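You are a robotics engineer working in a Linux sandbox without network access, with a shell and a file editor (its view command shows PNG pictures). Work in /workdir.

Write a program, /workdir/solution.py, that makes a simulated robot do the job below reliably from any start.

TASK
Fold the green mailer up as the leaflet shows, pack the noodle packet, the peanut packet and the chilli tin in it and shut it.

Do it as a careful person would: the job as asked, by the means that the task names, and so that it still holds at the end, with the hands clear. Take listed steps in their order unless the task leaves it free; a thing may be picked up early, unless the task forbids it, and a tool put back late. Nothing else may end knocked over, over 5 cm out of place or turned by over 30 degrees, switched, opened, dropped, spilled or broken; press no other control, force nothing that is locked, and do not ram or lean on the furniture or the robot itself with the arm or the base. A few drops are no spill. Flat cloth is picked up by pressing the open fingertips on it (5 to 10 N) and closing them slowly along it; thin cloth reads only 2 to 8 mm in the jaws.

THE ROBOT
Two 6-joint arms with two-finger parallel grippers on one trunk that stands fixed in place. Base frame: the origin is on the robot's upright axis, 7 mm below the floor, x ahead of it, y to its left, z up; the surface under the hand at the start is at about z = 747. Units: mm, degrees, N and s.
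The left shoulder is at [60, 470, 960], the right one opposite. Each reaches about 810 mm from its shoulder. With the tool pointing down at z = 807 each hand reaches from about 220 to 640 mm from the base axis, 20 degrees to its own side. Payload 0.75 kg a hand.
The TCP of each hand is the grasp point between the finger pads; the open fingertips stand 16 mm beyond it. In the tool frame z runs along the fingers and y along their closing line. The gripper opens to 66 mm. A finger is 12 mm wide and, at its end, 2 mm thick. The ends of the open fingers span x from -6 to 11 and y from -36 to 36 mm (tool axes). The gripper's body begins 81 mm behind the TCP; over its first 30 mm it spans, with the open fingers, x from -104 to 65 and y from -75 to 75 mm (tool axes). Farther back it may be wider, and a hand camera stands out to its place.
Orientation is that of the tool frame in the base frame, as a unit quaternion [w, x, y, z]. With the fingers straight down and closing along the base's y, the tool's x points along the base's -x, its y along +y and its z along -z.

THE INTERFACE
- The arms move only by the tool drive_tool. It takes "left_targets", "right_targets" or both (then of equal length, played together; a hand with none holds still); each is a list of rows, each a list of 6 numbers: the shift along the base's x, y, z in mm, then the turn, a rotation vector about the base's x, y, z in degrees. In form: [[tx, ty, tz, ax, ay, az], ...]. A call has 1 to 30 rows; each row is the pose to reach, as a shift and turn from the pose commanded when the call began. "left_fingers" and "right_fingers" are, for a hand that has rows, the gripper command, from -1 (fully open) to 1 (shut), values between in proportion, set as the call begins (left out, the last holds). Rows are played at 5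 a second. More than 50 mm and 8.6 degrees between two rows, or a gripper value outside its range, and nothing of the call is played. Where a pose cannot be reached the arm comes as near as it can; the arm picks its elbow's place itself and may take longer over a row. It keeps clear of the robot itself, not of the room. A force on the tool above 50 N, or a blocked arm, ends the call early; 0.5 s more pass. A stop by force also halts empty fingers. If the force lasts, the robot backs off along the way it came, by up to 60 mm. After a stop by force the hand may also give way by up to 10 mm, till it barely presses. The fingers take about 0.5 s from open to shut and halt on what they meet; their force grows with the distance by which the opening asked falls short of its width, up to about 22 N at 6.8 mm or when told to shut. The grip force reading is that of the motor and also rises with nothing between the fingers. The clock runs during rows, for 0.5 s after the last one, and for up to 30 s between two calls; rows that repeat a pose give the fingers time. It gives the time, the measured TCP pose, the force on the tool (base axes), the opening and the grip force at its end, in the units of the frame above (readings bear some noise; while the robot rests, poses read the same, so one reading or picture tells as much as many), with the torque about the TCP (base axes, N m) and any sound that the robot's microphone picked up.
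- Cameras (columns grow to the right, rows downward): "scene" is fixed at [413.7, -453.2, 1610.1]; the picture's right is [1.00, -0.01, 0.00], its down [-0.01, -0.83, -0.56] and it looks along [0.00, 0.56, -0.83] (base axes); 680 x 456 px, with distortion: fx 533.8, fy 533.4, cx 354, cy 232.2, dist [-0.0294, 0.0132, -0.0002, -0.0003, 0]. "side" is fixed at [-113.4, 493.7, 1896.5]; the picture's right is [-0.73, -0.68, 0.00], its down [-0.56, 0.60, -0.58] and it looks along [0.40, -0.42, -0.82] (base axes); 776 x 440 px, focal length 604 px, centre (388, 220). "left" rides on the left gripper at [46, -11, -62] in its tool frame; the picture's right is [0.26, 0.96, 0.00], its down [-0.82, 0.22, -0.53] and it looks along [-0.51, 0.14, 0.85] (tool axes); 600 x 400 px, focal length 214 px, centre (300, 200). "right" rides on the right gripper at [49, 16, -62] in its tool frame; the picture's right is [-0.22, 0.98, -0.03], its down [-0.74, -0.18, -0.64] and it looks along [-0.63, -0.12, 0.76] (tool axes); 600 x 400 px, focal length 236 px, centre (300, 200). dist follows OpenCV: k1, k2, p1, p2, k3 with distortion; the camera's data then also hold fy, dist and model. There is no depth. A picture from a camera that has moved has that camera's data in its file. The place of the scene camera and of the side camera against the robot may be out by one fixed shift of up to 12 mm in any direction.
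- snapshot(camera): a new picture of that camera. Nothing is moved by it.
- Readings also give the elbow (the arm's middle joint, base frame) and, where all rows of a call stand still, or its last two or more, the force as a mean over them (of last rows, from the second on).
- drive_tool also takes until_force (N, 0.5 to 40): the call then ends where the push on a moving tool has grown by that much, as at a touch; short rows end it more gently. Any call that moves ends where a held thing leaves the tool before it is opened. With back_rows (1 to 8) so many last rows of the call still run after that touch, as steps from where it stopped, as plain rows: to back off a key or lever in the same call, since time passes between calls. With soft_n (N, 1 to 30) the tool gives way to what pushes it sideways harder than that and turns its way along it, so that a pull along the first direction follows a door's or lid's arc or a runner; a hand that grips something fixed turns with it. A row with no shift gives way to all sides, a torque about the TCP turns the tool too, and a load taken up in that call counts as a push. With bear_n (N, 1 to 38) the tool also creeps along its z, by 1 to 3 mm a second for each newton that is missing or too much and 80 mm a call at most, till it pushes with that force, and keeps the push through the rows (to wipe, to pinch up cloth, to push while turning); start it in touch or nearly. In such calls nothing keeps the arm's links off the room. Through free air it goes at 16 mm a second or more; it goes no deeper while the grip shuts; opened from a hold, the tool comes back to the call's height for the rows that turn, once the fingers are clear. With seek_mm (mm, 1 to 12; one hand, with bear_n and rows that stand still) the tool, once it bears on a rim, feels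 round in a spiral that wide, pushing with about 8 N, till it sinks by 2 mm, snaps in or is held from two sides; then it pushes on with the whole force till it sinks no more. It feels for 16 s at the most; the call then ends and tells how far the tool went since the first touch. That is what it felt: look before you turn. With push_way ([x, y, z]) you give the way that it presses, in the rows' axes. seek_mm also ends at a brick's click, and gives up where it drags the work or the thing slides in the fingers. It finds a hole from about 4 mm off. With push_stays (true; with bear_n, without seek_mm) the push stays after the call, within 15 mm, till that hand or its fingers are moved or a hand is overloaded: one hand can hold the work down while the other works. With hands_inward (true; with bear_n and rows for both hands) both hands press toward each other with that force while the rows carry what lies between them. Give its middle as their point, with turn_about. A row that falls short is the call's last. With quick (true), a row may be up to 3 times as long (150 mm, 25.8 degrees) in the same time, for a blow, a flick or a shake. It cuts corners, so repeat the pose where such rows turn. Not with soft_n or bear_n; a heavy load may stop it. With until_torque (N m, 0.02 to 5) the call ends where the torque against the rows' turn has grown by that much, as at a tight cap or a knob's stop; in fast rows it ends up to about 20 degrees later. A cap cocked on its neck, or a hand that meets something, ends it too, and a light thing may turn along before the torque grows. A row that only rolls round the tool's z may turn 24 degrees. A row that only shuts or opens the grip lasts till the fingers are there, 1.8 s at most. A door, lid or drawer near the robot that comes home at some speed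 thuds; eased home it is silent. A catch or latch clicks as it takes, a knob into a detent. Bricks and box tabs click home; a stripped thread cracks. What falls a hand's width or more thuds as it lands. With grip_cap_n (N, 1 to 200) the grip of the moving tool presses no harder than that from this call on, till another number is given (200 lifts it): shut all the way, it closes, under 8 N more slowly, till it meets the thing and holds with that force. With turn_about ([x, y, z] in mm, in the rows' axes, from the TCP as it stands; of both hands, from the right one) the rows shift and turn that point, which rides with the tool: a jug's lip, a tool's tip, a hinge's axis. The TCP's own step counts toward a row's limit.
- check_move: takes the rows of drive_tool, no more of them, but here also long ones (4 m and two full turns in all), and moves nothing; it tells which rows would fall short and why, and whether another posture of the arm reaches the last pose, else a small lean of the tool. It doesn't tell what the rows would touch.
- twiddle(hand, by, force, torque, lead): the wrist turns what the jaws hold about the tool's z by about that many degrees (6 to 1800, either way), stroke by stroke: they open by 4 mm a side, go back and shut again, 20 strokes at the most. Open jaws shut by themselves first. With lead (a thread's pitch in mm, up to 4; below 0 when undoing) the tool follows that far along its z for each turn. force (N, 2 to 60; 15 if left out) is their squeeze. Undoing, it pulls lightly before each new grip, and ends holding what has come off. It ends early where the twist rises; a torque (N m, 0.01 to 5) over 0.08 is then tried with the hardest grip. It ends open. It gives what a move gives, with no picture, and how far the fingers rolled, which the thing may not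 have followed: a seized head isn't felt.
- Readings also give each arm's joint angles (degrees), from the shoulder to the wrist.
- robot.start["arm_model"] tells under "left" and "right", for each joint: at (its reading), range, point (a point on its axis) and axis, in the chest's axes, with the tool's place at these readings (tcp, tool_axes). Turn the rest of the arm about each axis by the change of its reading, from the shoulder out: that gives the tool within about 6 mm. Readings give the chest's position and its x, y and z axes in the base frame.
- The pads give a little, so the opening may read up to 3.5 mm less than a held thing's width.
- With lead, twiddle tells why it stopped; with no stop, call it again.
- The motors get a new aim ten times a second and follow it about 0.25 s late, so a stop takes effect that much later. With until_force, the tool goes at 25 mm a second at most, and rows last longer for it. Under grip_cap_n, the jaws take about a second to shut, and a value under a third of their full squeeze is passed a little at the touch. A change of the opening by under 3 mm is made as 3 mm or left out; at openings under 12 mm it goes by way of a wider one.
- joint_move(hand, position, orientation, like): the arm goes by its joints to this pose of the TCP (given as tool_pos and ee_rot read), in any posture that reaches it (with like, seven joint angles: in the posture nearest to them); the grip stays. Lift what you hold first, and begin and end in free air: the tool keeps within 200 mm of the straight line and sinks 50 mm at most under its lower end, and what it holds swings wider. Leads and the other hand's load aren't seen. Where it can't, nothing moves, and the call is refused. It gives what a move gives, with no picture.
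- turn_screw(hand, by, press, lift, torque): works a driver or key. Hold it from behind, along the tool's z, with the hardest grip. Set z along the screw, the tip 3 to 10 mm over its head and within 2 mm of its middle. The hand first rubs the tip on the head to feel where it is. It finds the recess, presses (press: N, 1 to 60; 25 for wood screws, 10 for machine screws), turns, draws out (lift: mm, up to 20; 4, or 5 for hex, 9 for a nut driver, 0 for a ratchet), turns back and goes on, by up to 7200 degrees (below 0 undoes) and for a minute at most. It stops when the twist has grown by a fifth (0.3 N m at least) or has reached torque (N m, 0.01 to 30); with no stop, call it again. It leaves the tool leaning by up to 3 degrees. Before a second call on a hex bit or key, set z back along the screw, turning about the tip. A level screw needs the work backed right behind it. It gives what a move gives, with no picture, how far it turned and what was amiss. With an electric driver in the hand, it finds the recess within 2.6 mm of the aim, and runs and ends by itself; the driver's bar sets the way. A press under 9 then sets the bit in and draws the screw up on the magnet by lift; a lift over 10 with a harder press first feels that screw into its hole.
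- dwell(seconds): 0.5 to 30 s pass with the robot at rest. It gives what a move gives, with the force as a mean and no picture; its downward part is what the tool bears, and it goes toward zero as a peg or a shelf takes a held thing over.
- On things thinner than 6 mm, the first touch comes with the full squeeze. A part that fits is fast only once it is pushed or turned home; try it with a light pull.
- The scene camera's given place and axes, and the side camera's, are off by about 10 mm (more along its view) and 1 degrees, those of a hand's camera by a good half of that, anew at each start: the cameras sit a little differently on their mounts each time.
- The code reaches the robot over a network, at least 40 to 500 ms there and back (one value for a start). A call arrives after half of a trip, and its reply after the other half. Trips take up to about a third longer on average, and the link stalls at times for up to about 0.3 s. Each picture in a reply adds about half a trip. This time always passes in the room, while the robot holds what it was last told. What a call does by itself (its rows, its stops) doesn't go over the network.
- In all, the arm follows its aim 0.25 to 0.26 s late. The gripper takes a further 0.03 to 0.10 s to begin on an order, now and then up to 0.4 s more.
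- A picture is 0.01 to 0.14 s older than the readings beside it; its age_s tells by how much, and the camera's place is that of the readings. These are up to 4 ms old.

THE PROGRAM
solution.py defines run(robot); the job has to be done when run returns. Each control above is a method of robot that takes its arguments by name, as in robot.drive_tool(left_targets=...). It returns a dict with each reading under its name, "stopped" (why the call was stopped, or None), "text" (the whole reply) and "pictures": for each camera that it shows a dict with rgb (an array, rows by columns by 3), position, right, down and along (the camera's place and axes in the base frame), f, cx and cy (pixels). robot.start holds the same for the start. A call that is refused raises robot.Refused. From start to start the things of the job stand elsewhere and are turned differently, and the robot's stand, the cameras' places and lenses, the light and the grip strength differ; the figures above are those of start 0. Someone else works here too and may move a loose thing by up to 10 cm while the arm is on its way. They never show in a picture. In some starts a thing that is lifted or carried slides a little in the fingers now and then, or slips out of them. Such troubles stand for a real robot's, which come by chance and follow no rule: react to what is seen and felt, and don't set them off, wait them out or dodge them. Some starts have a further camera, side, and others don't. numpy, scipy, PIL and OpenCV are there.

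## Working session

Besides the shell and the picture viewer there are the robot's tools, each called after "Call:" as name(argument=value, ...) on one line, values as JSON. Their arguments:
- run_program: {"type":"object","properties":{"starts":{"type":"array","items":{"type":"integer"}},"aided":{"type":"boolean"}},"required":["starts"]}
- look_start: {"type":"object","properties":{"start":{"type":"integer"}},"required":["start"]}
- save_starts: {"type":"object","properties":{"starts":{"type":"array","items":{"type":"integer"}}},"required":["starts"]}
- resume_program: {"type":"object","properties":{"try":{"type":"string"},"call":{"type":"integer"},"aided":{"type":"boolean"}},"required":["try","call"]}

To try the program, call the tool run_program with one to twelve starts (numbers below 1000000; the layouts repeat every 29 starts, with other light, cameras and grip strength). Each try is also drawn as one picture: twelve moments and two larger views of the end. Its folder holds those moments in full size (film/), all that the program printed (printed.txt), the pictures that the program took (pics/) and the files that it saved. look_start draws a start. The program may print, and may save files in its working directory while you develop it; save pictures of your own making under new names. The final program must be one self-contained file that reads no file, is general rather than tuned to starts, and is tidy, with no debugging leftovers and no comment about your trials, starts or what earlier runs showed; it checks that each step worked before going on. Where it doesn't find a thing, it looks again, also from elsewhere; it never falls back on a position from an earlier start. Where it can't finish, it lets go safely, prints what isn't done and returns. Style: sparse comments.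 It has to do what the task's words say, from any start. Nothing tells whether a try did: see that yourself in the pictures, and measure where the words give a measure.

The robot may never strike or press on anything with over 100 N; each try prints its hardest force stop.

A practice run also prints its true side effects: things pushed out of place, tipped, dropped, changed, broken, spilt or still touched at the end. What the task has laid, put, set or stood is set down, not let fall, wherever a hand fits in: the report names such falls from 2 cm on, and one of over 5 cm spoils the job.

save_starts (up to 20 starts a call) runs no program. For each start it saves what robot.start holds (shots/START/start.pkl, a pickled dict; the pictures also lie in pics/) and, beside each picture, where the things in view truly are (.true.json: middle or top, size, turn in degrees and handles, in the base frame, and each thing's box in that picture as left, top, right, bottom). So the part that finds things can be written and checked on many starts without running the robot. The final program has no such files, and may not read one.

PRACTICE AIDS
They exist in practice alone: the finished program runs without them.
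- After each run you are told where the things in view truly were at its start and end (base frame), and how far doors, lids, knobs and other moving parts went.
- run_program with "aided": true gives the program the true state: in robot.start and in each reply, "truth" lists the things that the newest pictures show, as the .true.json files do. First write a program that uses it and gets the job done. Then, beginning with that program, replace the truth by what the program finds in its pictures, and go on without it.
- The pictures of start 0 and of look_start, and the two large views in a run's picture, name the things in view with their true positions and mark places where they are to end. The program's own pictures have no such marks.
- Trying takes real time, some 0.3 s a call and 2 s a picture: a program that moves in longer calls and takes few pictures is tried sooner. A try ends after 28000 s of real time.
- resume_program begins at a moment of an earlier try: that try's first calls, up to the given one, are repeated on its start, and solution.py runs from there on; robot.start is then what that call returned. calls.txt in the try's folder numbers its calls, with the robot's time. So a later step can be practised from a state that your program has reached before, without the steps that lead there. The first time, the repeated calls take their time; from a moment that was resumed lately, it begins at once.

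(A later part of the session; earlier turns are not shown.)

```bash
cd /workdir && cat src/4_moves.py
```

```text
# ---------------------------------------------------------------- hand movements, in the mailer's frame

# Poses, the jaws' opening and force limit, the longest step, and the opening below which the card has slipped off.
Move = namedtuple("Move", "poses width cap step least", defaults=(None, None, 30, 0))


def crease_moment(angle, rest=0):
    """What a wall resists with; near flat, its ears bear on the side panels too."""
    return 5.07 * np.clip(angle - rest, 0, 0.38 * angle + 9) + 19 * max(0, angle - 140)


def press_down(u, v, R, width):
    return [Move([touch((u, v, 5.5 + up), R) for up in (25, 12, 3, 3, 0)], width)]


def press_rim():
    return [Move([touch((28, 91 + up, WALL + CARD / 2 + up), ori(-90, 56, 90)) for up in (40, 15, 4, 0, 0)], 0)]


def pinch_wall(side):
    s = SIGN[side]
    R = rot(V, -44) @ ori(-90 * s, 0, 90 * s)
    return [Move([touch((-35, 100 * s, 105), R), touch((-35, 90 * s, 85), R), touch((2, 90 * s, 45), R)], 30),
            Move([touch((2, 90 * s, 45), R)] * 4, 0)]


def pinch_lid(angle):
    def jaws(v):
        R = rot(V, 90 - angle)
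        return touch(HALF_U * U + R @ [0, v, 105], R @ ori(90, 72, 0))
    return [Move([jaws(-165), jaws(-165), jaws(-70)], 44), Move([jaws(-70)] * 5, 0, 12, least=0.8)]


def pinch_wing(angle):
    def jaws(d, angle=angle + 3):
        return touch((187, -82 - d * cos(angle), d * sin(angle)), ori(90, 58, -90))
    return [Move([jaws(85), jaws(85), jaws(45), jaws(26, 32)], 22, step=12), Move([jaws(26, 32)] * 5, 0, least=0.8)]


def release(side, grip):
    out = grip.p - 62 * grip.R[:, 2]
    return Move([touch(p, grip.R) for p in (grip.p, grip.p, out + 8 * Z, out + 25 * Z + 30 * SIGN[side] * V)], 28)


def free_edge(name, u, v, roll):
    """Poses with the outer fingertip against the cut edge of a panel, by the panel's angle."""
    _, pivot, way, _ = PANELS[name]

    def edge(angle, inward=0, down=0, out=2, up=0, tilt=7):
        point = pivot + rot(np.cross(way, Z), angle) @ ((u, v, 0) - pivot) + out * way + up * Z
        return touch(point, ori(atan2(-way[1], -way[0]), tilt, roll), 33 * np.sign(roll), -inward * way - down * Z)
    return edge


def prise(edge, force, lift):
    """Sets a fingertip on the table, closes it softly against the edge and lifts that by friction."""
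    return [
        Move([edge(0, out=4, up=up) for up in (40, 15, 8, 2.5)] + [edge(0, 0, down, 4) for down in (1, 3)], 66),
        Move([edge(0, 3, down) for down in (3, 2, 1, 1, 3, 6, 13, 22, 22, 22, 22, 22, 13, 5, 3, 2, 1)]
             + [edge(angle, 3) for angle in (0, 1, 2, 3, 3)], 22, 2),
        Move([edge(3, out=4)] * 3 + [edge(0, 0, down, 4) for down in (0, 1, 3)], 66),
        Move([edge(0, 3, down) for down in (3, 2, 1, 1, 3, 6, 6)], 22, 2, least=30),
        Move([edge(0, force + 1, down) for down in (4, 3, 2, 1)]
             + [edge(angle, force + 1) for angle in (0, 1, 2, 4)] + lift, 22, force, least=26)]


def fork(angle, r, v, rest=None, force=(0, 0, 0), up=0):
    """The lower finger lies under the lid or the back wall, r from the wall's crease."""
    wall = rot(-V, angle)
    point = HALF_U * U + wall @ [r, v, up - np.interp(angle, (0, 8, 85, 150), (0.3, 8, 4, 7))]
    R = ori(*(np.interp(angle, (10, 85, 115, 135, 155), k)
              for k in ((82, 95, 97, 98, 99), (60, 68, 68, 62, 48), (-90, -15, 12, 17, 20))))
    if rest is not None:
        force = wall[:, 2] * crease_moment(angle, rest) / r
    return touch(point, R, -33, force)


def prise_wing():
    edge = free_edge("right wing", 187, -136.1, -90)
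    lift = [edge(a, 3, up=min(0.6 * a, 12)) for a in (*range(6, 34, 3), 33, 33, 33)]
    return prise(edge, 2, lift) + [Move([edge(28, up=6), edge(20, out=12, up=10), edge(20, out=12, up=50)], 66)]


def fork_lid(now, top):
    """Swings lid and back wall up; while they lie flat, the way under them leads through the prised-up wing."""
    def on_arc(angle, rest):
        return fork(angle, *(np.interp(angle, (0, 90, 135), k) for k in ((90, 80, 57), (-76, -68, -54))), rest)

    if now < 8:
        entry = [Move([fork(0, 100, -175, up=25), fork(0, 100, -150, up=10)], 66, step=12),
                 Move([fork(0, 97, -120, up=7), fork(0, 90, -76, up=5)], step=5)]
    else:
        entry = [Move([fork(now - 4, 86, -170, up=max(0, 20 - now)), fork(now - 4, 86, -73, up=max(0, 15 - now))], 66, step=20)]
    rest = 0.6 * (top - 16)
    return entry + [
        Move([on_arc(a, now) for a in [*np.arange(now + 6, top - 14, 6.5), *np.repeat((top - 12, top - 5, top), (3, 3, 14))]]),
        Move([on_arc(a, rest) for a in np.linspace(top - 8, rest - 5, 9)] + [fork(rest - 5, 82, -170)])]


def raise_front(now):
    edge = free_edge("front", -119.4, 30, 90)

    def rim(angle):
        R = ori(0, np.interp(angle, (36, 60, 78), (17.4, 19, 16)), 90)
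        depth = np.interp(angle, (36, 50, 60, 70), (0, 4, 10, 17))
        return touch(rot(V, angle) @ [-WALL, 30, -1.6] - HALF_U * U + depth * R[:, 2], R, 31, 5 * U)

    def face(angle, share=1.0, up=0, r=45):
        wall, R = rot(V, angle), ori(0, np.interp(angle, (75, 140), (16, 24)), 90)
        return touch(wall @ [-r, 30, -2] - HALF_U * U + up * Z, R, 17, wall[:, 2] * share * crease_moment(angle) / r)

    lift = [edge(a, 5, tilt=7 + 0.4 * max(0, a - 10)) for a in (6, 8, 10, 12, 15, 18, 21, 24, 28, 32, 36)]
    if now < 20:
        now, entry = 66, prise(edge, 4, lift) + [Move([rim(a) for a in np.linspace(40, 64, 6)])]
    else:
        entry = [Move([face(now - 16, 0, up, np.interp(now, (20, 70), (72, 45))) for up in (50, 50, 0)], 34)]
    return entry + [
        Move([face(a) for a in [*np.arange(now + 8, 147, 6.5)] + [150] * 16], 34),
        Move([face(a, a / 80 - 1) for a in np.linspace(144, 80, 9)] + [face(76, 0), face(76, 0, 50)])]


def fold_ear(side, end, wall, now, top=140):
    """Sweeps an ear inward; `end` is 1 at the back wall and -1 at the front wall."""
    s = SIGN[side]

    def ear(angle):
        inward, lean = 38 * sin(angle) - 5 * cos(angle), wall + np.interp(angle, (20, 110), (0, 6))
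        azimuth, roll = (np.interp(angle, (30, 100), k) for k in (((92, 68), (-8, 0)) if end > 0 else ((94, 90), (8, 12))))
        return touch((end * (HALF_U + 14 * cos(lean) - inward * sin(lean)), s * (90 + 38 * cos(angle) + 5 * sin(angle)),
                      max(9, 14 * sin(lean) + inward * cos(lean))), ori(-s * azimuth, 47, s * roll))

    def beside(pose):
        return touch((pose.p[0], 165 * s, pose.p[2] + 10), pose.R)

    now = min(now, -12 if end > 0 else -24)
    first = ear(now - 15)
    behind = touch(first.p + 14 * end * U, first.R)
    near = beside(behind) if end > 0 else touch(behind.p + 70 * Z, first.R)
    return [Move([near, behind, first], 0, step=22),
            Move([ear(a) for a in [*np.arange(now, top, 10)] + [top] * 12]),
            Move([ear(a) for a in range(top - 15, 40, -15)] + [beside(ear(45))])]


def nip_ear(side, end, wall, _):
    """Pinches an ear flat against its wall, so that it comes to rest square, and sets that wall upright."""
    def jaws(v, inward, angle=np.clip(wall, 72, 88)):
        R = rot(V, (90 - angle) * end)
        return touch(end * HALF_U * U + R @ [-end * inward, SIGN[side] * v, 45], R @ ori(-90 * SIGN[side], 72, 0))
    return [Move([jaws(150, 6), jaws(74, 6)], 40, step=15),
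            Move([jaws(74, k) for k in (5, 4, 3, 2, 2, 2, 2, 2)] + [jaws(74, 2, 88)] * 3, 0, 14, least=2.5),
            Move([jaws(74, 5, 86), jaws(74, 9, 84), jaws(150, 9, 84)], 48)]


def pinch_ears(back):
    """Pinches the ends of both right ears and pulls them down, which draws the walls almost upright."""
    def jaws(z):
        return touch((9, -90, z), side_hand("right", -2, 28))

    high = jaws(5 + np.clip((86 - back) / 1.1, 0, 9))
    return [Move([jaws(85), jaws(25), high], 36), Move([high] * 6 + [jaws(5)] * 2, 0, least=0.8)]


def side_hand(side, tilt, lean):
    return rot(V, -lean) @ ori(-90 * SIGN[side], tilt, 90 * SIGN[side])


def tip_up(side, grip):
    """Poses in which a hand that pinches its side of the mailer tips the other side off the table."""
    edge = SIGN[side] * HALF_V * V
    return [touch(edge + R @ (grip.p - edge), R @ grip.R, 0, -14 * Z) for R in rot(-SIGN[side] * U, np.linspace(0, 21, 7))]


def inner_wall(outer, bend, r, out):
    """(v, z) of a point outside the inner wall, which is bent by `bend` against the outer one."""
    return sum(length * np.array([cos(a), sin(a)]) for length, a in (
        (HALF_V, 0), (WALL, outer), (6.9, outer + bend / 2), (r, outer + bend), (out, outer + bend - 90)))


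def roll_over(side, bends, lean, r=42, down=0):
    """One finger backs the outer wall while the other leads the inner wall round."""
    poses = []
    for bend in bends + bends[-1:] * 2:
        v, z = inner_wall(90, bend, r, 1.6)
        width, tilt = min(66, np.hypot(94.9 - v, z + r - WALL)), min(52, atan2(z + r - WALL, 94.9 - v))
        poses.append(touch((0, SIGN[side] * v, z), side_hand(side, tilt, lean), -SIGN[side] * width / 2, -down * Z))
    return Move(poses, width, step=12)


def behind_side(side, width, *stages):
    return Move([touch(np.r_[0, inner_wall(outer, bend, r, 2.5) * [SIGN[side], 1]], side_hand(side, tilt, 15),
                       -SIGN[side] * width / 2) for outer, bend, r, tilt in stages], width, step=15)


def under_side(side):
    return [behind_side(side, 0, (35, 0, 125, 35), (14, 0, 90, 48)), behind_side(side, 0, (18, 0, 48, 50))]


def raise_side(side):
    return [behind_side(side, 30, (28, 8, 42, 50), (55, 14, 42, 52)),
            behind_side(side, 66, (65, 16, 42, 52), (80, 20, 42, 52), (90, 25, 42, 52)), roll_over(side, [45, 65, 80], 15)]


def raise_bent_side(side):
    last = roll_over(side, [65, 80], 15)
    p, R, _ = last.poses[0]
    return [Move([touch(p + (0, SIGN[side] * v, z), R) for v, z in ((85, 30), (85, 30), (60, 0))], 66, step=15), last]


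def astride(side, down=0, tilt=-2, z=27):
    return touch((-3, 90.5 * SIGN[side], z), side_hand(side, tilt, 24), 0, -down * Z)


def finish_roll(side):
    return [roll_over(side, [100], 20), roll_over(side, [115], 26),
            *[roll_over(side, [bend], 27, 41, 2) for bend in (135, 150, 163)]]


def squeeze_side(side):
    """Pinches the rolled wall and draws it up a little, so that its foot rides over the floor."""
    return [Move([astride(side, z=20)] * 2, 23), Move([astride(side, z=z) for z in (20, 20, 20, 23, 26, 29, 29, 29)], 0)]


def seat_tabs(side):
    """Presses the pinched wall down, tilted so that the inner fingertip bears."""
    return [Move([astride(side, down, -7) for down in downs])
            for downs in (np.repeat((4, 8, 12, 16), 3), [20] * 6, [25] * 6, [30] * 6)]


def press_top(side):
    over = astride(side, z=86)
    return [Move([astride(side)] * 3 + [over], 26), Move([over] * 3, 0),
            Move([astride(side, z=70)] + [astride(side, down, z=66) for down in (0, 4, 8, 12, 16, 16, 16, 8, 0)] + [over], step=8),
            Move([over] * 3, 26)]


def regrip(side):
    return [Move([astride(side)] * 3, 26, step=15), Move([astride(side)] * 4, 0)]


def poised(grasp):
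    """Where a hand waits before a grasp, with the thing in its camera's sight."""
    return grasp.p + turned(grasp.R, [22, 0, -80])


def pick_up(grasp, width):
    first, near, above = (touch(p, grasp.R) for p in (poised(grasp), grasp.p + 22 * Z, grasp.p + 75 * Z))
    return [Move([first, near], width + 14), Move([grasp], step=6),
            Move([grasp] * 8, 0, 5, least=width - 14), Move([above], step=15, least=width - 14)]


def set_down(place, width=44):
    above = touch(np.r_[place.p[:2] - 25 * place.R[:2, 2], 118], place.R)
    return [Move([above], least=20), Move([above, place], step=10, least=20), Move([place] * 3, width + 10), Move([above], step=20)]


def nip_wing(side, lid):
    """Sweeps a wing inward, which draws the lid forward a little, and pinches it flat against the lid."""
    s = SIGN[side]

    def jaws(v, inward, z=129, azimuth=0, force=(0, 0, 0)):
        return touch((HALF_U + 2.2 - inward, s * v, z), ori(-s * (90 + azimuth), 75, 0), 0, force)

    def wing(angle, share=1):
        inward = 39 * sin(angle) - 5 * cos(angle) + np.interp(angle, (0, 30, 60, 100), (0, 15, 13, 2)) + 50 * sin(lid)
        force = share * crease_moment(max(angle, 0)) / 70 * np.array([-cos(angle), -s * sin(angle), 0])
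        return jaws(82 + 39 * cos(angle) + 5 * sin(angle), inward, 114, np.interp(angle, (0, 50), (12, 0)), force)

    return [Move([jaws(165, -25, 122, 12)] * 2 + [wing(a) for a in (-25, *range(-10, 121, 10), 125, 125, 125)], 0, step=15),
            Move([wing(100, 0.3), wing(70, 0), jaws(130, 34), jaws(130, 10)], step=15),
            Move([jaws(130, 10)] * 2 + [jaws(55, 10)], 40, step=12),
            Move([jaws(55, k) for k in (8, 6, 4, 2, 2, 2, 2, 2, 2, 2)], 0),
            Move([jaws(55, 6), jaws(55, 12), jaws(140, 12)], 44)]


def on_tuck(lid, tuck, point):
    """A point given from the tuck's crease (outward, left, toward its end), and the tuck's axes."""
    R = rot(-V, lid + tuck)
    return [HALF_U, 0, WALL] + rot(-V, lid) @ Z * LID + R @ point, R


def fold_tuck(lid, now, top=116):
    """Pinches the tuck from the side, sets the lid upright by it and bends it forward."""
    def jaws(angle, v=-52, d=40, lid=None):
        point, R = on_tuck(min(4, angle / 10) - 1 if lid is None else lid, angle, [0, v, d])
        return touch(point, R @ ori(90, 72, -180))

    rest, upright = 0.61 * (top - 15), np.arange(lid, -14, -6) if lid > 8 else []
    return [Move([jaws(now, -130, 45, lid), jaws(now, lid=lid)], 40), Move([jaws(now, lid=k) for k in (lid, lid, lid, *upright)], 0),
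            Move([jaws(a) for a in [*np.arange(now, top, 7)] + [top] * 4 + [*np.arange(top - 7, rest, -7)]]),
            Move([jaws(rest), jaws(rest), jaws(rest, -150, 60)], 30)]


def shut_lid(lid, tuck):
    """The front finger holds the tuck bent in while the rear one swings the lid down."""
    def front(lid, angle, gap=0, width=58):
        return touch(on_tuck(lid, angle, [1.6 + gap, 0, 40])[0], rot(V, 16) @ ori(90, 18, 0), width / 2)

    def rear(lid, tilt=None, down=0):
        R = rot(-V, lid - 28 if tilt is None else tilt) @ ori(90, np.interp(lid, (12, 50), (18, 0)), 0)
        return touch([HALF_U, 0, WALL] + rot(-V, lid) @ [1.6, 0, 75], R, -21, -down * Z)

    return [Move([front(lid, tuck, 35), front(lid, tuck, 15)], 58),
            Move([front(*k) for k in ((lid, tuck), (5 + lid / 2, 76), (10, 92), (12, 105), (12, 114))], step=10),
            Move([front(12, 115, width=42)] * 3, 42),
            Move([rear(a) for a in (20, 30, 40, 50, 58, 68)], step=10),
            Move([rear(70, 25), rear(76, 10), rear(84, 0)], step=8),
            *press_lid()[1:]]


def press_lid():
    def above(up, down=0):
        return touch((-18, 0, WALL + CARD / 2 + up), ori(90, 0, 0), -21, -down * Z)
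    return [Move([above(110), above(10)], 42, step=10), Move([above(0, down) for down in (0, 4, 8, 12, 12, 12)], step=6)]


class Hold(namedtuple("Hold", "side moves force")):
    """The hand that holds the mailer, the moves that take it there, and how hard it presses down."""

    def task(self, mailer):
        return self.side, self.moves(mailer)


HOLD_BASE = Hold("left", lambda m: press_down(-19, 66, ori(-79, 38, 0), 60), 27)
HOLD_ASIDE = Hold("left", lambda m: press_down(-20, 146, ori(-86, 40, 0), 62), 27)
HOLD_OUTER = Hold("left", lambda m: press_down(18, 114, ori(-86, 40, 0), 40), 27)
HOLD_EARS = Hold("right", lambda m: pinch_ears(m["back"]), 22)
HOLD_LEFT = Hold("left", lambda m: pinch_wall("left"), 17)
HOLD_RIGHT = Hold("right", lambda m: pinch_wall("right"), 17)
HOLD_RIM = Hold("left", lambda m: press_rim(), 12)

# The tin and the peanuts go side by side on the floor, and the noodles across both.
GOODS = [TIN, PEANUTS, NOODLES]
BERTHS = {TIN.name: touch((5, -38, 15), rot(U, -14) @ ori(0, 24, 180)), PEANUTS.name: touch((6, 27, 12), ori(0, 24, 180)),
          NOODLES.name: touch((4, -4, 33), rot(V, -16) @ ori(-90, 16, 0))}


class Fold(namedtuple("Fold", "name side moves hold expected least")):
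    """A crease, the hand and moves that fold it, the other hand's hold, and the angles it should and must keep."""

    def tasks(self, mailer):
        return [(self.side, self.moves(mailer)), self.hold.task(mailer)]


WALLS = [Fold("right wing", "right", lambda m: prise_wing(), HOLD_BASE, 24, 15),
         Fold("back", "right", lambda m: fork_lid(m["back"], 90), HOLD_BASE, 44, 34),
         Fold("back", "right", lambda m: fork_lid(m["back"], 155), HOLD_ASIDE, 80, 70),
         Fold("front", "right", lambda m: raise_front(m["front"]), HOLD_OUTER, 85, 72)]
EARS = [Fold(f"{side} {wall} ear", side, lambda m, f=moves, s=side, w=wall, e=end: f(s, e, m[w], m[f"{s} {w} ear"]), hold, *angles)
        for side, hold in (("right", HOLD_OUTER), ("left", HOLD_EARS))
        for moves, *angles in ((fold_ear, 72, 45), (nip_ear, 90, 78)) for wall, end in (("back", 1), ("front", -1))]
FLAPS = [Fold("left wing", "left", lambda m: nip_wing("left", m["lid"]), HOLD_RIGHT, 90, 65),
         Fold("tuck", "right", lambda m: fold_tuck(m["lid"], m["tuck"]), HOLD_LEFT, 59, 40),
         Fold("right wing", "right", lambda m: nip_wing("right", m["lid"]), HOLD_LEFT, 90, 65)]
```

```bash
cd /workdir && cat src/1_arms.py
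```

```text
"""Folds the green mailer, packs the three goods in it and shuts it.

Units are mm, degrees and N. The mailer's frame has its origin in the middle of the base panel,
u toward the lid and v to the left. A hand's pose is that of its shut fingertips.
"""
import re
from collections import namedtuple
from contextlib import suppress
from itertools import product

import cv2
import numpy as np
from scipy.signal import fftconvolve
from scipy.spatial import cKDTree
from scipy.spatial.distance import cdist
from scipy.spatial.transform import Rotation

X, Y, Z = np.eye(3)
U, V = X, Y
SIGN = {"left": 1, "right": -1}
OTHER = {"left": "right", "right": "left"}
Pose = namedtuple("Pose", "p R push", defaults=(np.zeros(6),))


class Stuck(Exception):
    """A step cannot go on."""


def sin(deg):
    return np.sin(np.radians(deg))


def cos(deg):
    return np.cos(np.radians(deg))


def atan2(y, x):
    return np.degrees(np.arctan2(y, x))


def norm(v):
    return np.linalg.norm(v, axis=-1)


def unit(v):
    return v / (norm(v)[..., None] + 1e-12)


def rot(axis, deg):
    x, y, z = axis
    K = np.array([[0, -z, y], [z, 0, -x], [-y, x, 0]], float)
    a = np.radians(deg)[..., None, None]
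    return np.eye(3) + np.sin(a) * K + (1 - np.cos(a)) * (K @ K)


def turned(R, v):
    return (R @ np.asarray(v)[..., None])[..., 0]


def expm(deg):
    return rot(unit(deg), norm(deg))


def logm(R):
    return Rotation.from_matrix(R).as_rotvec(degrees=True)


def ori(azimuth, tilt, roll):
    """Fingers tilted from straight down toward an azimuth; at roll 0 they close on a level line."""
    return rot(Z, azimuth) @ rot(Y, -tilt) @ rot(Z, roll) @ np.diag([-1.0, 1, -1])


def touch(point, R, finger=0, force=(0, 0, 0)):
    """The pose in which the fingertip that is `finger` mm along the closing line pushes on a point."""
    lever = R[:, 1] * finger
    return Pose(np.asarray(point, float) - lever, R, np.r_[force, np.cross(lever, force)])


def between(a, b, step, turn):
    w = logm(b.R @ a.R.T)
    n = int(max(1, np.ceil(norm(b.p - a.p) / step), np.ceil(norm(w) / turn)))
    return [Pose(a.p + (b.p - a.p) * k, expm(w * k) @ a.R, a.push + (b.push - a.push) * k)
            for k in np.arange(1, n + 1) / n]


# ---------------------------------------------------------------- arms

JOINTS = [0, 1, 3, 4, 5, 6]
TIP = np.array([3.5, 0.0, 15.5])
STIFFNESS = np.radians([70e3, 175e3, 240e3, 60e3, 135e3, 14e3])
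FRICTION = np.array([0.26, 0.66, 0.42, 0.2, 0.15, 0.35])
SAG = np.array([[0, 3.6, 0, 0, 0, 0], [0, 1.45, 1.8, 0, 0, 0], [0, 0.9, 0.9, 2.6, 1.9, 0], [0, 0, 0, 0, 0, -1.8]])

# Balls (x, y, z, radius) about the TCP that cover a finger and the rest of the hand.
FINGER = np.array([(3.5, 1, 11, 5), (3.5, 2, 1, 8), (-2, 5, -12, 9), (9, 5, -12, 9), (-6, 10, -28, 12),
                   (13, 10, -28, 12), (-9, 15, -46, 16), (16, 15, -46, 16), (-7, 20, -65, 18), (14, 20, -65, 18)])
PALM = np.array([(x, y, -88, 19) for x in (-9, 22) for y in range(-60, 61, 30)]
                + [(-92, 0, -108, 24), (-92, 0, -130, 24), (-70, 0, -108, 24), (-50, 0, -128, 26)]
                + [(0, 0, z, 38) for z in (-130, -165, -200)])


class Chain:
    """The kinematics of one arm; every method takes arrays of postures or poses too."""

    def __init__(self, start, side):
        model = start["arm_model"][side]
        origin = np.array(start["chest position"])
        self.at = np.array(model["at"])[JOINTS]
        self.low, self.high = np.array(model["range"])[JOINTS].T
        self.points = np.array(model["point"])[JOINTS] + origin
        self.axes = unit(np.array(model["axis"])[JOINTS])
        self.tcp = np.array(model["tcp"]) + origin
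        self.R = Rotation.from_matrix(np.array(model["tool_axes"]).T).as_matrix()
        tcp, self.level, points, axes = self.fk(np.array([0, 0, 90.0, 0, 0, 0]))
        self.shoulder = points[1]
        self.upper, self.fore = points[2] - points[1], points[4] - points[2]
        self.length = norm(self.upper) + norm(self.fore)
        self.hand = (tcp - points[4]) @ self.level
        self.signs = np.sign(axes[range(6), [2, 1, 1, 0, 1, 0]])

    def fk(self, q):
        """The TCP's place and axes, and a point on each joint's axis and its direction."""
        R, t = np.broadcast_to(np.eye(3), q.shape[:-1] + (3, 3)), np.zeros(3)
        points, axes = [], []
        for j, (point, axis) in enumerate(zip(self.points, self.axes)):
            points.append(R @ point + t)
            axes.append(R @ axis)
            R = R @ rot(axis, q[..., j] - self.at[j])
            t = points[-1] - R @ point
        return R @ self.tcp + t, R @ self.R, np.stack(points, -2), np.stack(axes, -2)

    def steps(self, a, b):
        """How many rows it takes from one posture to another."""
        ends = [Pose(*self.fk(q)[:2]) for q in (a, b)]
        return max(len(between(*ends, 45, 8)), int(abs(b[3] - a[3]) / 7) + 1)

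    def ik(self, p, R):
        """Both postures of the wrist, along the first axis."""
        w = p - R @ self.hand - self.shoulder
        a, b, c = norm(self.upper), norm(self.fore), norm(w)
        yaw, rise = atan2(w[..., 1], w[..., 0]), np.arcsin(w[..., 2] / c)
        upper = rise + np.arccos(np.clip((a * a + c * c - b * b) / (2 * a * c), -1, 1))
        fore = rise - np.arccos(np.clip((b * b + c * c - a * a) / (2 * b * c), -1, 1))
        lift = atan2(self.upper[2], self.upper[0]) - np.degrees(upper)
        pitch = atan2(self.fore[2], self.fore[0]) - np.degrees(fore)
        M = np.swapaxes(rot(Z, yaw) @ rot(Y, pitch), -1, -2) @ R @ self.level.T
        bend = np.degrees(np.arccos(np.clip(M[..., 0, 0], -1, 1)))
        return self.signs * np.array([
            np.stack([yaw, lift, 90 + pitch - lift, atan2(s * M[..., 1, 0], -s * M[..., 2, 0]), s * bend,
                      atan2(s * M[..., 0, 1], s * M[..., 0, 2])], -1) for s in (1, -1)])


class Arm:
    """One arm with its joint offsets, sag, friction and give."""

    def __init__(self, start, side):
        self.side = side
        self.chain = Chain(start, side)
        self.offset = np.zeros(6)
        self.carried = np.zeros((0, 4))
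        self.read(start)
        self.rest()
        p, R = self.chain.fk(self.q)[:2]
        self.lens = (np.array(start["pictures"][side]["position"]) - p) @ R

    def read(self, reply):
        rounded = np.array(reply[self.side + "_joint angles"])[JOINTS]
        p, _, points, axes = self.chain.fk(rounded)
        J = np.radians(np.cross(axes, p - points)).T
        self.q = rounded + J.T @ np.linalg.solve(J @ J.T + np.eye(3), reply[self.side + "_tool_pos"] - p)
        self.width, self.felt = reply[self.side + "_width"], norm(reply[self.side + "_contact_force"])

    def note(self, state):
        self.q_aim, self.q_cmd, self.lead, self.push = state

    def rest(self):
        self.note((self.q, self.q - self.sag(self.q), np.zeros(6), np.zeros(6)))

    def pinches(self):
        return 0.5 < self.width < 25

    def sag(self, q):
        p, R, points, axes = self.chain.fk(q)
        links = [points[2] - points[1], points[4] - points[2], p - points[4], 100 * R[:, 0]]
        return np.sum(np.cross(links, -1e-3 * Z) @ axes.T * SAG, 0)

    def give(self, q, push):
        p, R, points, axes = self.chain.fk(q)
        return (np.cross(axes, p + R @ TIP - points) @ push[:3] + axes @ push[3:]) / STIFFNESS

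    def digs(self, q, way):
        """Whether the drag on a fingertip that slides along the table wedges it against the table."""
        p, R, points, axes = self.chain.fk(q)
        lever = np.cross(axes, p + R @ TIP - points)
        return lever[:, 2] / STIFFNESS @ lever @ (way - 0.02 * Z) > 0

    def load(self):
        """The force with which the hand pushes, from how far its joints trail their aims."""
        p, R, points, axes = self.chain.fk(self.q)
        lever = np.cross(axes, p + R @ TIP - points) / (STIFFNESS * FRICTION)[:, None]
        trail = self.q_aim + self.give(self.q_aim, self.push) - self.q
        return np.linalg.lstsq(lever, trail / FRICTION, rcond=None)[0]

    def tip_at(self, q):
        p, R = self.chain.fk(q + self.offset)[:2]
        return Pose(p + R @ TIP, R)

    def pose(self):
        return self.tip_at(self.q)

    def aim(self):
        return self.tip_at(self.q_aim)._replace(push=self.push)

    def postures(self, p, R):
        return self.chain.ik(p - R @ TIP, R) - self.offset

    def ease(self, p, R):
        """For each posture of the wrist, the joint path through the poses and its room to the joints' limits."""
        q = np.unwrap(self.postures(p, R), period=360, axis=-2)
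        room = np.minimum(q - self.chain.low, self.chain.high - q).min(-2)
        rolls = np.maximum(room[..., [3, 5]].min(-1), (12 - 1.5 * np.abs(q[..., 4]).min(-1)).clip(-10))
        reach = self.chain.length - norm(p - R @ (TIP + self.chain.hand) - self.chain.shoulder).max(-1)
        return q, np.minimum(np.minimum(rolls, reach / 2), room[..., [0, 1, 2, 4]].min(-1))

    def solve(self, pose, near):
        """The posture for a pose; at gimbal lock or a joint's limit the hand's direction gives way a little."""
        q, stiff, rest = near, np.full(6, 0.05), near
        for _ in range(6):
            p, R, points, axes = self.chain.fk(q + self.offset)
            tip, inside = p + R @ TIP, q.clip(self.chain.low + 1.5, self.chain.high - 1.5)
            stiff, rest = np.where(q == inside, stiff, 30), np.where(q == inside, rest, inside)
            J = np.vstack([np.radians(np.cross(axes, tip - points)).T, axes.T, np.diag(stiff)])
            error = np.r_[pose.p - tip, logm(pose.R @ R.T), stiff * (rest - q)]
            q = q + np.linalg.lstsq(J, error, rcond=None)[0].clip(-15, 15)
        if norm(error[:6]) > 9:
            raise Stuck(f"the {self.side} hand does not reach {np.round(pose.p)}")
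        return q

    def follow(self, poses):
        """The joint path through the poses that goes on from the present posture."""
        path = [(self.q_aim, self.push)]
        for pose in poses:
            path.append((self.solve(pose, path[-1][0]), pose.push))
        return path[1:]

    def commands(self, path):
        """Motor aims that lead each joint by its friction and hold it up against its sag."""
        out, lead = [], self.lead
        at = self.q_aim + self.give(self.q_aim, self.push) if self.push.any() else self.q
        for q, push in path:
            free = q + self.give(q, push)
            moves = np.abs(free - at) > 0.04
            lead, at = np.where(moves, np.sign(free - at), lead), np.where(moves, free, at)
            out.append((q, free - self.sag(q) + lead * FRICTION, lead, push))
        return out

    def balls(self, q, width=None):
        """Middles and radii of balls that cover the fingers, the hand, its load and the arm."""
        p, R, points, _ = self.chain.fk(q + self.offset)
        finger = FINGER + [0, (self.width if width is None else width) / 2, 0, 0]
        hand = np.vstack([finger, finger * [1, -1, 1, 1], PALM, [*self.lens - 8 * Z, 25], self.carried])
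        shares = np.linspace(0, 0.84, 6)[:, None]
        links = [points[..., [a], :] * (1 - shares) + points[..., [b], :] * shares for a, b in ((2, 4), (2, 1))]
        middles = [p[..., None, :] + hand[:, :3] @ np.swapaxes(R, -1, -2), links[0], links[1][..., 1:4, :]]
        return np.concatenate(middles, -2), np.r_[hand[:, 3], np.full(9, 48.0)]


class Body:
    """Drives both arms along joint paths."""

    def __init__(self, robot):
        self.robot = robot
        self.arms = {side: Arm(robot.start, side) for side in SIGN}
        self.clicks = 0

    def take(self, reply):
        self.clicks += str(reply.get("heard")).count("click")
        for arm in self.arms.values():
            arm.read(reply)
        return reply

    def swing(self, side, q, push=np.zeros(6)):
        """Goes to a posture on a straight line in joint space."""
        arm = self.arms[side]
        state = arm.commands([(q, push)])[0]
        p, R = arm.chain.fk(state[1])[:2]
        try:
            reply = self.take(self.robot.joint_move(
                hand=side, position=p.tolist(), like=np.insert(state[1], 2, 0).tolist(),
                orientation=np.roll(Rotation.from_matrix(R).as_quat(), 1).tolist()))
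        except self.robot.Refused:
            return self.play({side: [(k, push) for k in np.linspace(arm.q_aim, q, int(norm(q - arm.q_aim) / 4) + 2)]})
        if reply["stopped"]:
            for arm in self.arms.values():
                arm.rest()
            raise Stuck(f"the {side} arm met something")
        arm.note(state)

    def rows(self, paths):
        """For each row and hand the state that it leads to, in steps that the robot's solver can follow."""
        count = max(map(len, paths.values()))
        plans = {s: self.arms[s].commands(path + path[-1:] * (count - len(path))) for s, path in paths.items()}
        rows, last = [], {s: self.arms[s].q_cmd for s in plans}
        for i in range(count):
            goals = {s: plan[i][1] for s, plan in plans.items()}
            parts = max(self.arms[s].chain.steps(last[s], goals[s]) for s in plans)
            for k in np.arange(1, parts + 1) / parts:
                rows.append({s: (plan[i][0], last[s] + k * (goals[s] - last[s]), *plan[i][2:]) for s, plan in plans.items()})
            last = goals
        return rows

    def drive(self, rows, **args):
        """Plays rows in one call; tells how many were played and what ended it early."""
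        for s in rows[0]:
            p, R = self.arms[s].chain.fk(np.array([self.arms[s].q_cmd] + [row[s][1] for row in rows]))[:2]
            args[s + "_targets"] = np.c_[p[1:] - p[0], logm(R[1:] @ R[0].T)].tolist()
        try:
            reply = self.take(self.robot.drive_tool(**args))
        except self.robot.Refused as refusal:
            raise Stuck(refusal) from None
        stopped = reply["stopped"] or "".join(reply[key] for key in reply if "out of reach" in key)
        played = int(re.findall(r"\d+|$", stopped)[0] or 1) if stopped else len(rows)
        for s, state in rows[:played][-1].items():
            self.arms[s].note(state)
        for s in self.arms if reply["stopped"] else rows[0] if stopped else ():
            self.arms[s].rest()
        return played, stopped

    def play(self, paths, widths=None, cap=None):
        """Plays joint paths, a row a point; the jaws go to `widths` with at most the force `cap`."""
        rows, halts = self.rows(paths), 0
        still = {s: [(arm.q_aim, arm.push)] for s, arm in self.arms.items()}
        args = {s + "_fingers": float(np.clip(1 - w / 33, -1, 1)) for s, w in (widths or {}).items()}
        if args:
            args["grip_cap_n"] = cap or 200
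        while rows:
            played, stopped = self.drive(rows[:30], **args)
            last, rows, args, halts = rows[-1:], rows[played:], {}, halts + bool(stopped)
            if halts > 3 or stopped and not re.search("left the tool|from this posture", stopped):
                raise Stuck(stopped)
            if stopped:
                rows = self.rows({**still, **{s: [row[s][::3] for row in rows or last] for s in last[0]}})
```

```bash
cd /workdir && cat src/5_cell.py; cat tools/build.py; cat tools/ed.py; cat tools/log.py; ls dev tools
```

```text
# ---------------------------------------------------------------- looking and getting about

def key_poses(moves):
    """A few poses that stand for the moves, as arrays."""
    kept = moves[0].poses[:1]
    for move in moves:
        for pose in move.poses:
            if norm(pose.p - kept[-1].p) + 2 * norm(logm(pose.R.T @ kept[-1].R)) > (4 if pose is move.poses[-1] else 24):
                kept += between(kept[-1], pose, 60, 16)
    return Pose(np.array([pose.p for pose in kept]), np.array([pose.R for pose in kept]))


class Cell(Body):
    """The robot with what it has seen on the table."""

    def __init__(self, robot):
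        super().__init__(robot)
        self.cameras = {name: Camera(self.arms.get(name)) for name in robot.start["pictures"]}
        self.first = {name: View(self.cameras[name], data) for name, data in robot.start["pictures"].items()}
        self.fixed = [name for name in self.cameras if name not in self.arms]
        self.mailer = None
        self.table = None
        self.blocks = {"platform": PLATFORM, "mast": MAST}
        self.margin = 45
        self.rng = np.random.default_rng(0)

    def snapshot(self, name):
        return self.robot.snapshot(camera=name)["pictures"][name]

    def view(self, name):
        view = View(self.cameras[name], self.snapshot(name))
        for arm in self.arms.values():
            if arm.side != name:
                view.hide(*arm.balls(arm.q))
        return view

    def gauge(self, side):
        """A function of postures that gives the arm's balls and their gaps to table, other arm, card and things."""
        arm, other, card = self.arms[side], self.arms[OTHER[side]], self.mailer.cloud()
        raised, (others, sizes) = cKDTree(card[card[:, 2] > self.mailer["z"] + 6]), other.balls(other.q)

        def gaps(q, width=None):
            middles, radii = arm.balls(q, width)
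            distances = [np.minimum(middles[..., 2] - self.mailer["z"] - CLUTTER, -SPACE.distance(middles)),
                         (cdist(middles.reshape(-1, 3), others) - sizes).min(1).reshape(middles.shape[:-1]),
                         raised.query(middles, distance_upper_bound=120)[0].clip(0, 120) - CARD]
            return middles, np.stack(distances + [b.distance(middles) for b in self.blocks.values()], -1) - radii[:, None]
        return gaps

    def waypoint(self, arm, ends):
        """A random posture: one of the ends drawn back, or a scattered mix of both."""
        if self.rng.random() < 0.4:
            q = ends[self.rng.integers(2)]
            p, R, _ = arm.tip_at(q)
            away = self.rng.random(3) ** 2 @ [250 * Z, -120 * R[:, 2], 150 * SIGN[arm.side] * Y]
            q = min(arm.postures(p + away, R), key=lambda near: norm(near - q))
        else:
            shares = self.rng.uniform(-0.5, 1.5, 2).clip(0, 1).repeat(3)
            q = ends[0] + shares * (ends[1] - ends[0]) + self.rng.normal(size=6) * self.rng.uniform(3, 35)
        q = q.clip(arm.chain.low + 8, arm.chain.high - 8)
        x, y, z = arm.chain.fk(q)[0]
        return q if 120 < x < 720 and abs(y) < 580 and z < 1200 and q[2] < 160 else self.waypoint(arm, ends)

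    def route(self, side, goal, direct=True):
        """Postures that lead to the goal clear of everything; near either end its own gaps are enough."""
        arm, gaps = self.arms[side], self.gauge(side)
        ends = [gaps(q) for q in (arm.q, goal)]

        def advance(a, b):
            q = np.linspace(a, b, int(np.abs(b - a) @ [0.5, 0.5, 0.4, 0.2, 0.2, 0.1]) + 3)
            middles, gap = gaps(q)
            need = np.min([g - 4 + 0.2 * norm(middles - m)[..., None] for m, g in ends], 0)
            free = (gap >= np.minimum(need, self.margin)).all((1, 2))
            return b if free.all() else q[int(0.7 * free.argmin())]

        def shortened(path):
            if len(path) == 1:
                return []
            k = next(k for k in range(len(path) - 1, 0, -1) if k == 1 or advance(path[0], path[k]) is path[k])
            return [path[k]] + shortened(path[k:])

        if direct and advance(arm.q, goal) is goal:
            return [goal]
        trees, found = ([[arm.q]], [[goal]]), []
        for i in range(600):
            target, paths = self.waypoint(arm, (arm.q, goal)), {}
            for k in (i % 2, 1 - i % 2):
                paths[k] = min(trees[k], key=lambda path: norm(path[-1] - target))
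                reached, target = target, advance(paths[k][-1], target)
                if norm(target - paths[k][-1]) > 3:
                    trees[k].append(paths[k] + [target])
            if reached is target:
                path = paths[0] + [target] + paths[1][::-1]
                found.append(shortened(path) if direct else path[1:2] + shortened(path[1:]))
            if found and i > 40:
                return min(found, key=lambda path: np.sum(norm(np.diff([arm.q] + path, axis=0)) + 40))
        raise Stuck(f"the {side} arm has no free way")

    def travel(self, side, goal, tries=3):
        arm = self.arms[side]
        try:
            stops = self.route(side, goal, tries == 3)
            while stops:
                tips = arm.chain.fk(np.linspace(arm.q_aim, stops[0], 9))[0]
                if norm(tips - np.linspace(tips[0], tips[-1], 9)).max() > 130 or tips[:, 2].min() < tips[::8, 2].min() - 25:
                    stops.insert(0, (arm.q_aim + stops[0]) / 2)
                else:
                    self.swing(side, stops.pop(0))
        except Stuck:
            if tries == 1:
                raise
            self.travel(side, goal, tries - 1)

    def park(self, side):
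        q = self.arms[side].postures(np.array([340, 440 * SIGN[side], 960]), ori(0, 0, 0))
        q = q[np.abs(q[:, 3]).argmin()]
        if norm(q - self.arms[side].q) > 5:
            self.travel(side, q)

    def viewpoints(self, side, target, heights, slant, aside=(14, 14), count=900):
        """Free postures in which a hand's camera has the target in the part of its picture beside the fingers."""
        arm, view = self.arms[side], self.first[side]
        tip = arm.tip_at(view.q)
        at = target + np.c_[self.rng.uniform(-slant, slant, (count, 2)), np.ones(count)] * self.rng.uniform(*heights, (count, 1))
        along = unit(target - at)
        right = unit(np.cross(self.rng.normal(size=(count, 3)), along))
        R = np.stack([right, np.cross(along, right), along], 2) @ rot(X, -self.rng.uniform(*aside, count)) @ view.R.T @ tip.R
        q, room = arm.ease((at + R @ tip.R.T @ (tip.p - view.p))[:, None], R[:, None])
        q = q[(room > 12) & (R[:, 2, 2] < -0.35) & (np.abs(q[..., 0, 0]) < 95), 0]
        middles, gaps = self.gauge(side)(q)
        p, R = arm.chain.fk(q)[:2]
        lens = (p + R @ arm.lens)[:, None]
        behind_arm = np.sum(unit(middles[:, -9:] - lens) * unit(target - lens), 2).max(1) > cos(55)
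        return q[(gaps.min((1, 2)) > self.margin) & ~behind_arm]

    def telling_postures(self, side, count):
        """The postures whose pictures of the blank tell most about an arm's joint offsets."""
        arm, view = self.arms[side], self.first[side]
        middle = self.mailer.to_base(touch((50, 20 * SIGN[side], 0), np.eye(3))).p
        postures = self.viewpoints(side, middle, (140, 300), 0.8)
        p, R, points, axes = arm.chain.fk(postures + arm.offset)
        lens, own = (p + R @ arm.lens)[:, None], np.swapaxes(R, 1, 2)
        blank = np.broadcast_to(self.mailer.twists()[:4], (len(p), 4, 6))
        T = np.concatenate([twist(axes, points), slide(own), twist(own, lens), blank], 1)
        blur = (norm(lens - middle)[..., None] / 220) ** 1.5
        J = np.concatenate([T[..., :3] / 0.003, (T[..., 3:] + np.cross(T[..., :3], lens)) / blur], 2)
        gains, known, chosen = J @ np.swapaxes(J, 1, 2), np.diag(np.r_[view.camera.spread, 9, 9, 9, 2] ** -2.0), []
        for _ in range(min(count, len(p))):
            worth = np.linalg.slogdet(known + gains)[1]
            worth[chosen] = -np.inf
            chosen.append(worth.argmax())
            known = known + gains[chosen[-1]]
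        return list(postures[chosen])

    def first_sight(self, views):
        """Finds the blank, the leaflet and the board, and corrects the cameras roughly."""
        fixed = [view for view in views if not view.camera.arm]
        self.mailer = find_blank(fixed, TABLE) or find_blank(views, TABLE) or self.mailer
        if not self.mailer:
            raise Stuck("the mailer is not in sight")
        frames = self.mailer.frames()
        for view in views:
            def cover(offset):
                view.camera.fix[:6] = offset
                view.place()
                return view.cover(*frames)
            if view.camera.arm:
                cover(climb(cover, view.camera.fix[:6].copy(), [0, 0, 0, 4, 4, 4], 3))
        self.adjust(views, (20, 12, 8, 5, 3, 3))

    def adjust(self, views, reaches):
        spread = np.r_[30, 30, 8, 5, np.zeros(len(STATE) - 4)]
        agree = fit(views, self.mailer, spread, reaches, self.cameras.values())[0]
        wide = [view for view in views if view.p[2] > self.mailer["z"] + 300]
        for name, find in (("leaflet", find_leaflet), ("board", find_board)):
            block = find(wide, self.mailer["z"] - CARD / 2)
            if block:
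                self.blocks[name] = block
        return agree

    def calibrate(self):
        """Learns the errors of arms and cameras from pictures of the flat blank."""
        views = list(self.first.values())
        self.first_sight(views)
        self.park("left")
        for _ in range(3):
            for side in ("right", "left"):
                arm, postures = self.arms[side], self.telling_postures(side, 8)
                while postures:
                    postures.sort(key=lambda q: norm(q - arm.q))
                    self.travel(side, postures.pop(0))
                    views.append(self.view(side))
                self.park(side)
            before = self.mailer.cloud()
            last = self.look()
            if norm(self.mailer.cloud() - before).max() < 4:
                break
            views = last
        if np.median(self.adjust(views + last, (30, 20, 12, 8, 5, 3, 3))) < 60 or not {"leaflet", "board"} <= set(self.blocks):
            raise Stuck("the cameras do not show the table well enough")
        self.seek(GOODS, GOODS)
        self.survey()

    def survey(self):
        """Notes how near the table surely comes, from the board on it and the blank, which may jut over its edge."""
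        board, y = self.blocks["board"], np.arange(-900, 901, 30)
        corners = oblong(*2 * board.half[:2]) @ board.R[:2, :2].T + board.middle[:2]
        lying = np.vstack([self.mailer.cloud()[:, :2] + (30, 0), corners - (10, 0)])
        self.table = y, (lying[:, :1] + 0.1 * np.abs(lying[:, 1:] - y)).min(0)
        self.margin = 22

    def overhang(self, points):
        return np.interp(points[..., 1], *self.table) - points[..., 0]

    def step_back(self, side):
        """Takes a hand to where it sees the mailer well and hides little of it."""
        arm, middle = self.arms[side], self.mailer.state[:3] + 50 * Z
        postures = self.viewpoints(side, middle, (220, 320), 1.1)
        balls, cost = arm.balls(postures)[0] - middle, norm(postures - arm.q)
        for name in self.fixed:
            cost += 2 * (220 - norm(np.cross(balls, unit(self.first[name].p - middle))).min(1)).clip(0)
        self.travel(side, postures[cost.argmin()]) if len(postures) else self.park(side)

    def look(self, *creases):
        """Finds the mailer again, and measures the named creases and the walls that still spring."""
        high = [side for side, arm in self.arms.items() if arm.pose().p[2] > self.mailer["z"] + 150]
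        views = [self.view(name) for name in self.fixed + high]
        seen, share, doubt = locate(views, self.mailer, creases)
        if doubt > 1 or share < 0.75:
            views += [self.view(side) for side in SIGN if side not in high]
            seen, share, _ = locate(views, self.mailer, creases)
        for enough in (0.72, 0.62, 0.55):
            if share < enough:
                seen, share = max((seen, share), locate(views, self.mailer, creases, self.rng)[:2], key=lambda k: k[1])
        if share < 0.5:
            raise Stuck("the mailer does not look as it should")
        self.mailer.state[:] = seen.state
        return views

    def spot(self, view, good, middle, reach, least):
        """Looks for a good on the table, the board and the mailer's floor, and notes where it is."""
        grid = np.insert(level_grid(middle[:2] - reach, middle[:2] + reach, 2), 2, self.mailer["z"] - CARD / 2, 2)
        grid[..., 2] += THICK + BOARD * (self.blocks["board"].distance(grid) < 0) + CARD * self.mailer.holds(grid)
        block, score = find_good(view, good, grid, 2)
        if score > least:
            self.blocks[good.name] = block

    def seek(self, needed, goods):
        """Looks for the goods with the left hand's camera, from above the board and on toward the mailer."""
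        known = [self.blocks.pop(good.name, None) for good in goods]
        board = self.blocks["board"]
        ends = board.half[:2].max() * board.R[:, board.half[:2].argmax()] / 2
        targets = [board.middle + k for k in (0, ends, -ends, (self.mailer.state[:3] - board.middle) / 2)]
        for target in [(known[0] or board).middle, *targets, self.mailer.state[:3]] * 2:
            postures = self.viewpoints("left", target, (210, 290), 0.45, (0, 18))[:25]
            if len(postures):
                self.travel("left", postures[norm(postures - self.arms["left"].q).argmin()])
                view = self.view("left")
                for good in goods:
                    self.spot(view, good, target, 280, 0.8)
            if all(good.name in self.blocks for good in needed):
                return
        raise Stuck(f"the {next(good.name for good in needed if good.name not in self.blocks)} is not in sight")
import glob,sys
parts=[open(f).read().rstrip('\n') for f in sorted(glob.glob('/workdir/src/[0-9]*.py'))]
code='\n\n\n'.join(parts)+'\n'
open('/workdir/dev/prog.py','w').write(code)
if len(sys.argv)>1:
    tail='' if sys.argv[1]=='final' else '\n\n'+'\n'.join(sys.argv[2:])+'\n'+open('/workdir/dev/tail.py').read()
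    open('/workdir/solution.py','w').write(code+tail)
F=dict(A='src/1_arms.py',O='src/2_model.py',S='src/3_sight.py',M='src/4_moves.py',C='src/5_cell.py',J='src/6_job.py',T='dev/tail.py')
def sub(f,a,b,n=1):
    f='/workdir/'+F.get(f,f);s=open(f).read();assert s.count(a)>=1,(f,a);assert n!=1 or s.count(a)==1,('many',a);open(f,'w').write(s.replace(a,b))
def cut(f,a,b,new):
    """replace from a up to (not including) b"""
    f='/workdir/'+F.get(f,f);s=open(f).read();i=s.index(a);k=s.index(b,i+1) if b else len(s);open(f,'w').write(s[:i]+new+s[k:])
"""tools/log.py RUN [from] [to] [level]: level 0 = headings, prints and crease looks; 1 = + lines with truth news; 2 = all"""
import sys,glob,re
a=sys.argv[1:]+[None]*3
for d in sorted(glob.glob(f'/workdir/runs/{a[0]}' + ('' if '_' in a[0] else '_*'))):
    lo,hi,lv=int(a[1] or 0),int(a[2] or 9999),int(a[3] or 0);n=0;out=[]
    for l in open(d+'/log.txt'):
        m=re.match(r'#(\d+) \d+s +(.*)',l)
        if m:n=int(m[1]);l=m[2]
        l=l.strip()
        if not lo<=n<=hi:continue
        e=re.search(r'err\((.*?)\)',l);bad=e and max(abs(float(x)) for x in e[1].split(','))>2
        if lv==0:
            if l.startswith('look'):
                k=re.findall(r'\S+:\S+/\S+',l)
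                if k or bad:out.append(f"#{n} "+' '.join(k+[e[0]]*bool(bad)))
            elif l.startswith(('PRINT','!','RES')) or not m and not l.startswith(('scene','side','left','right')):out.append(f'#{n} '+l[:130])
        elif lv==2 or '=' in l or bad or l[0].isupper() or l[0]=='!' or ':' in l or not m:
            out.append(f'{n} '+re.sub(r' (d|err)\(-?[01],-?[01],-?[01],-?[01]\)','',l)[:170])
    print(d.split('/')[-1],(' | ' if lv==0 else '\n').join(out))
dev:
__pycache__
exp.py
fold.py
geo.py
kin.py
lab.py
lib0.py
motion.py
prog.py
shut_ok.py
steps.py
t.py
tail.py
vis.py

tools:
board.py
build.py
bundle0.py
calib1.py
calib2.py
call.py
dry.py
ed.py
first.py
grip.py
layouts.py
leaf0.py
log.py
lookbench.py
looks.py
low.py
map.py
mock.py
montage.py
raw.py
rect.py
sag.py
series.py
spot.py
st.py
stiff.py
stiff2.py
sweep.py
tab.py
tops.py
views.py
zoom.py
```

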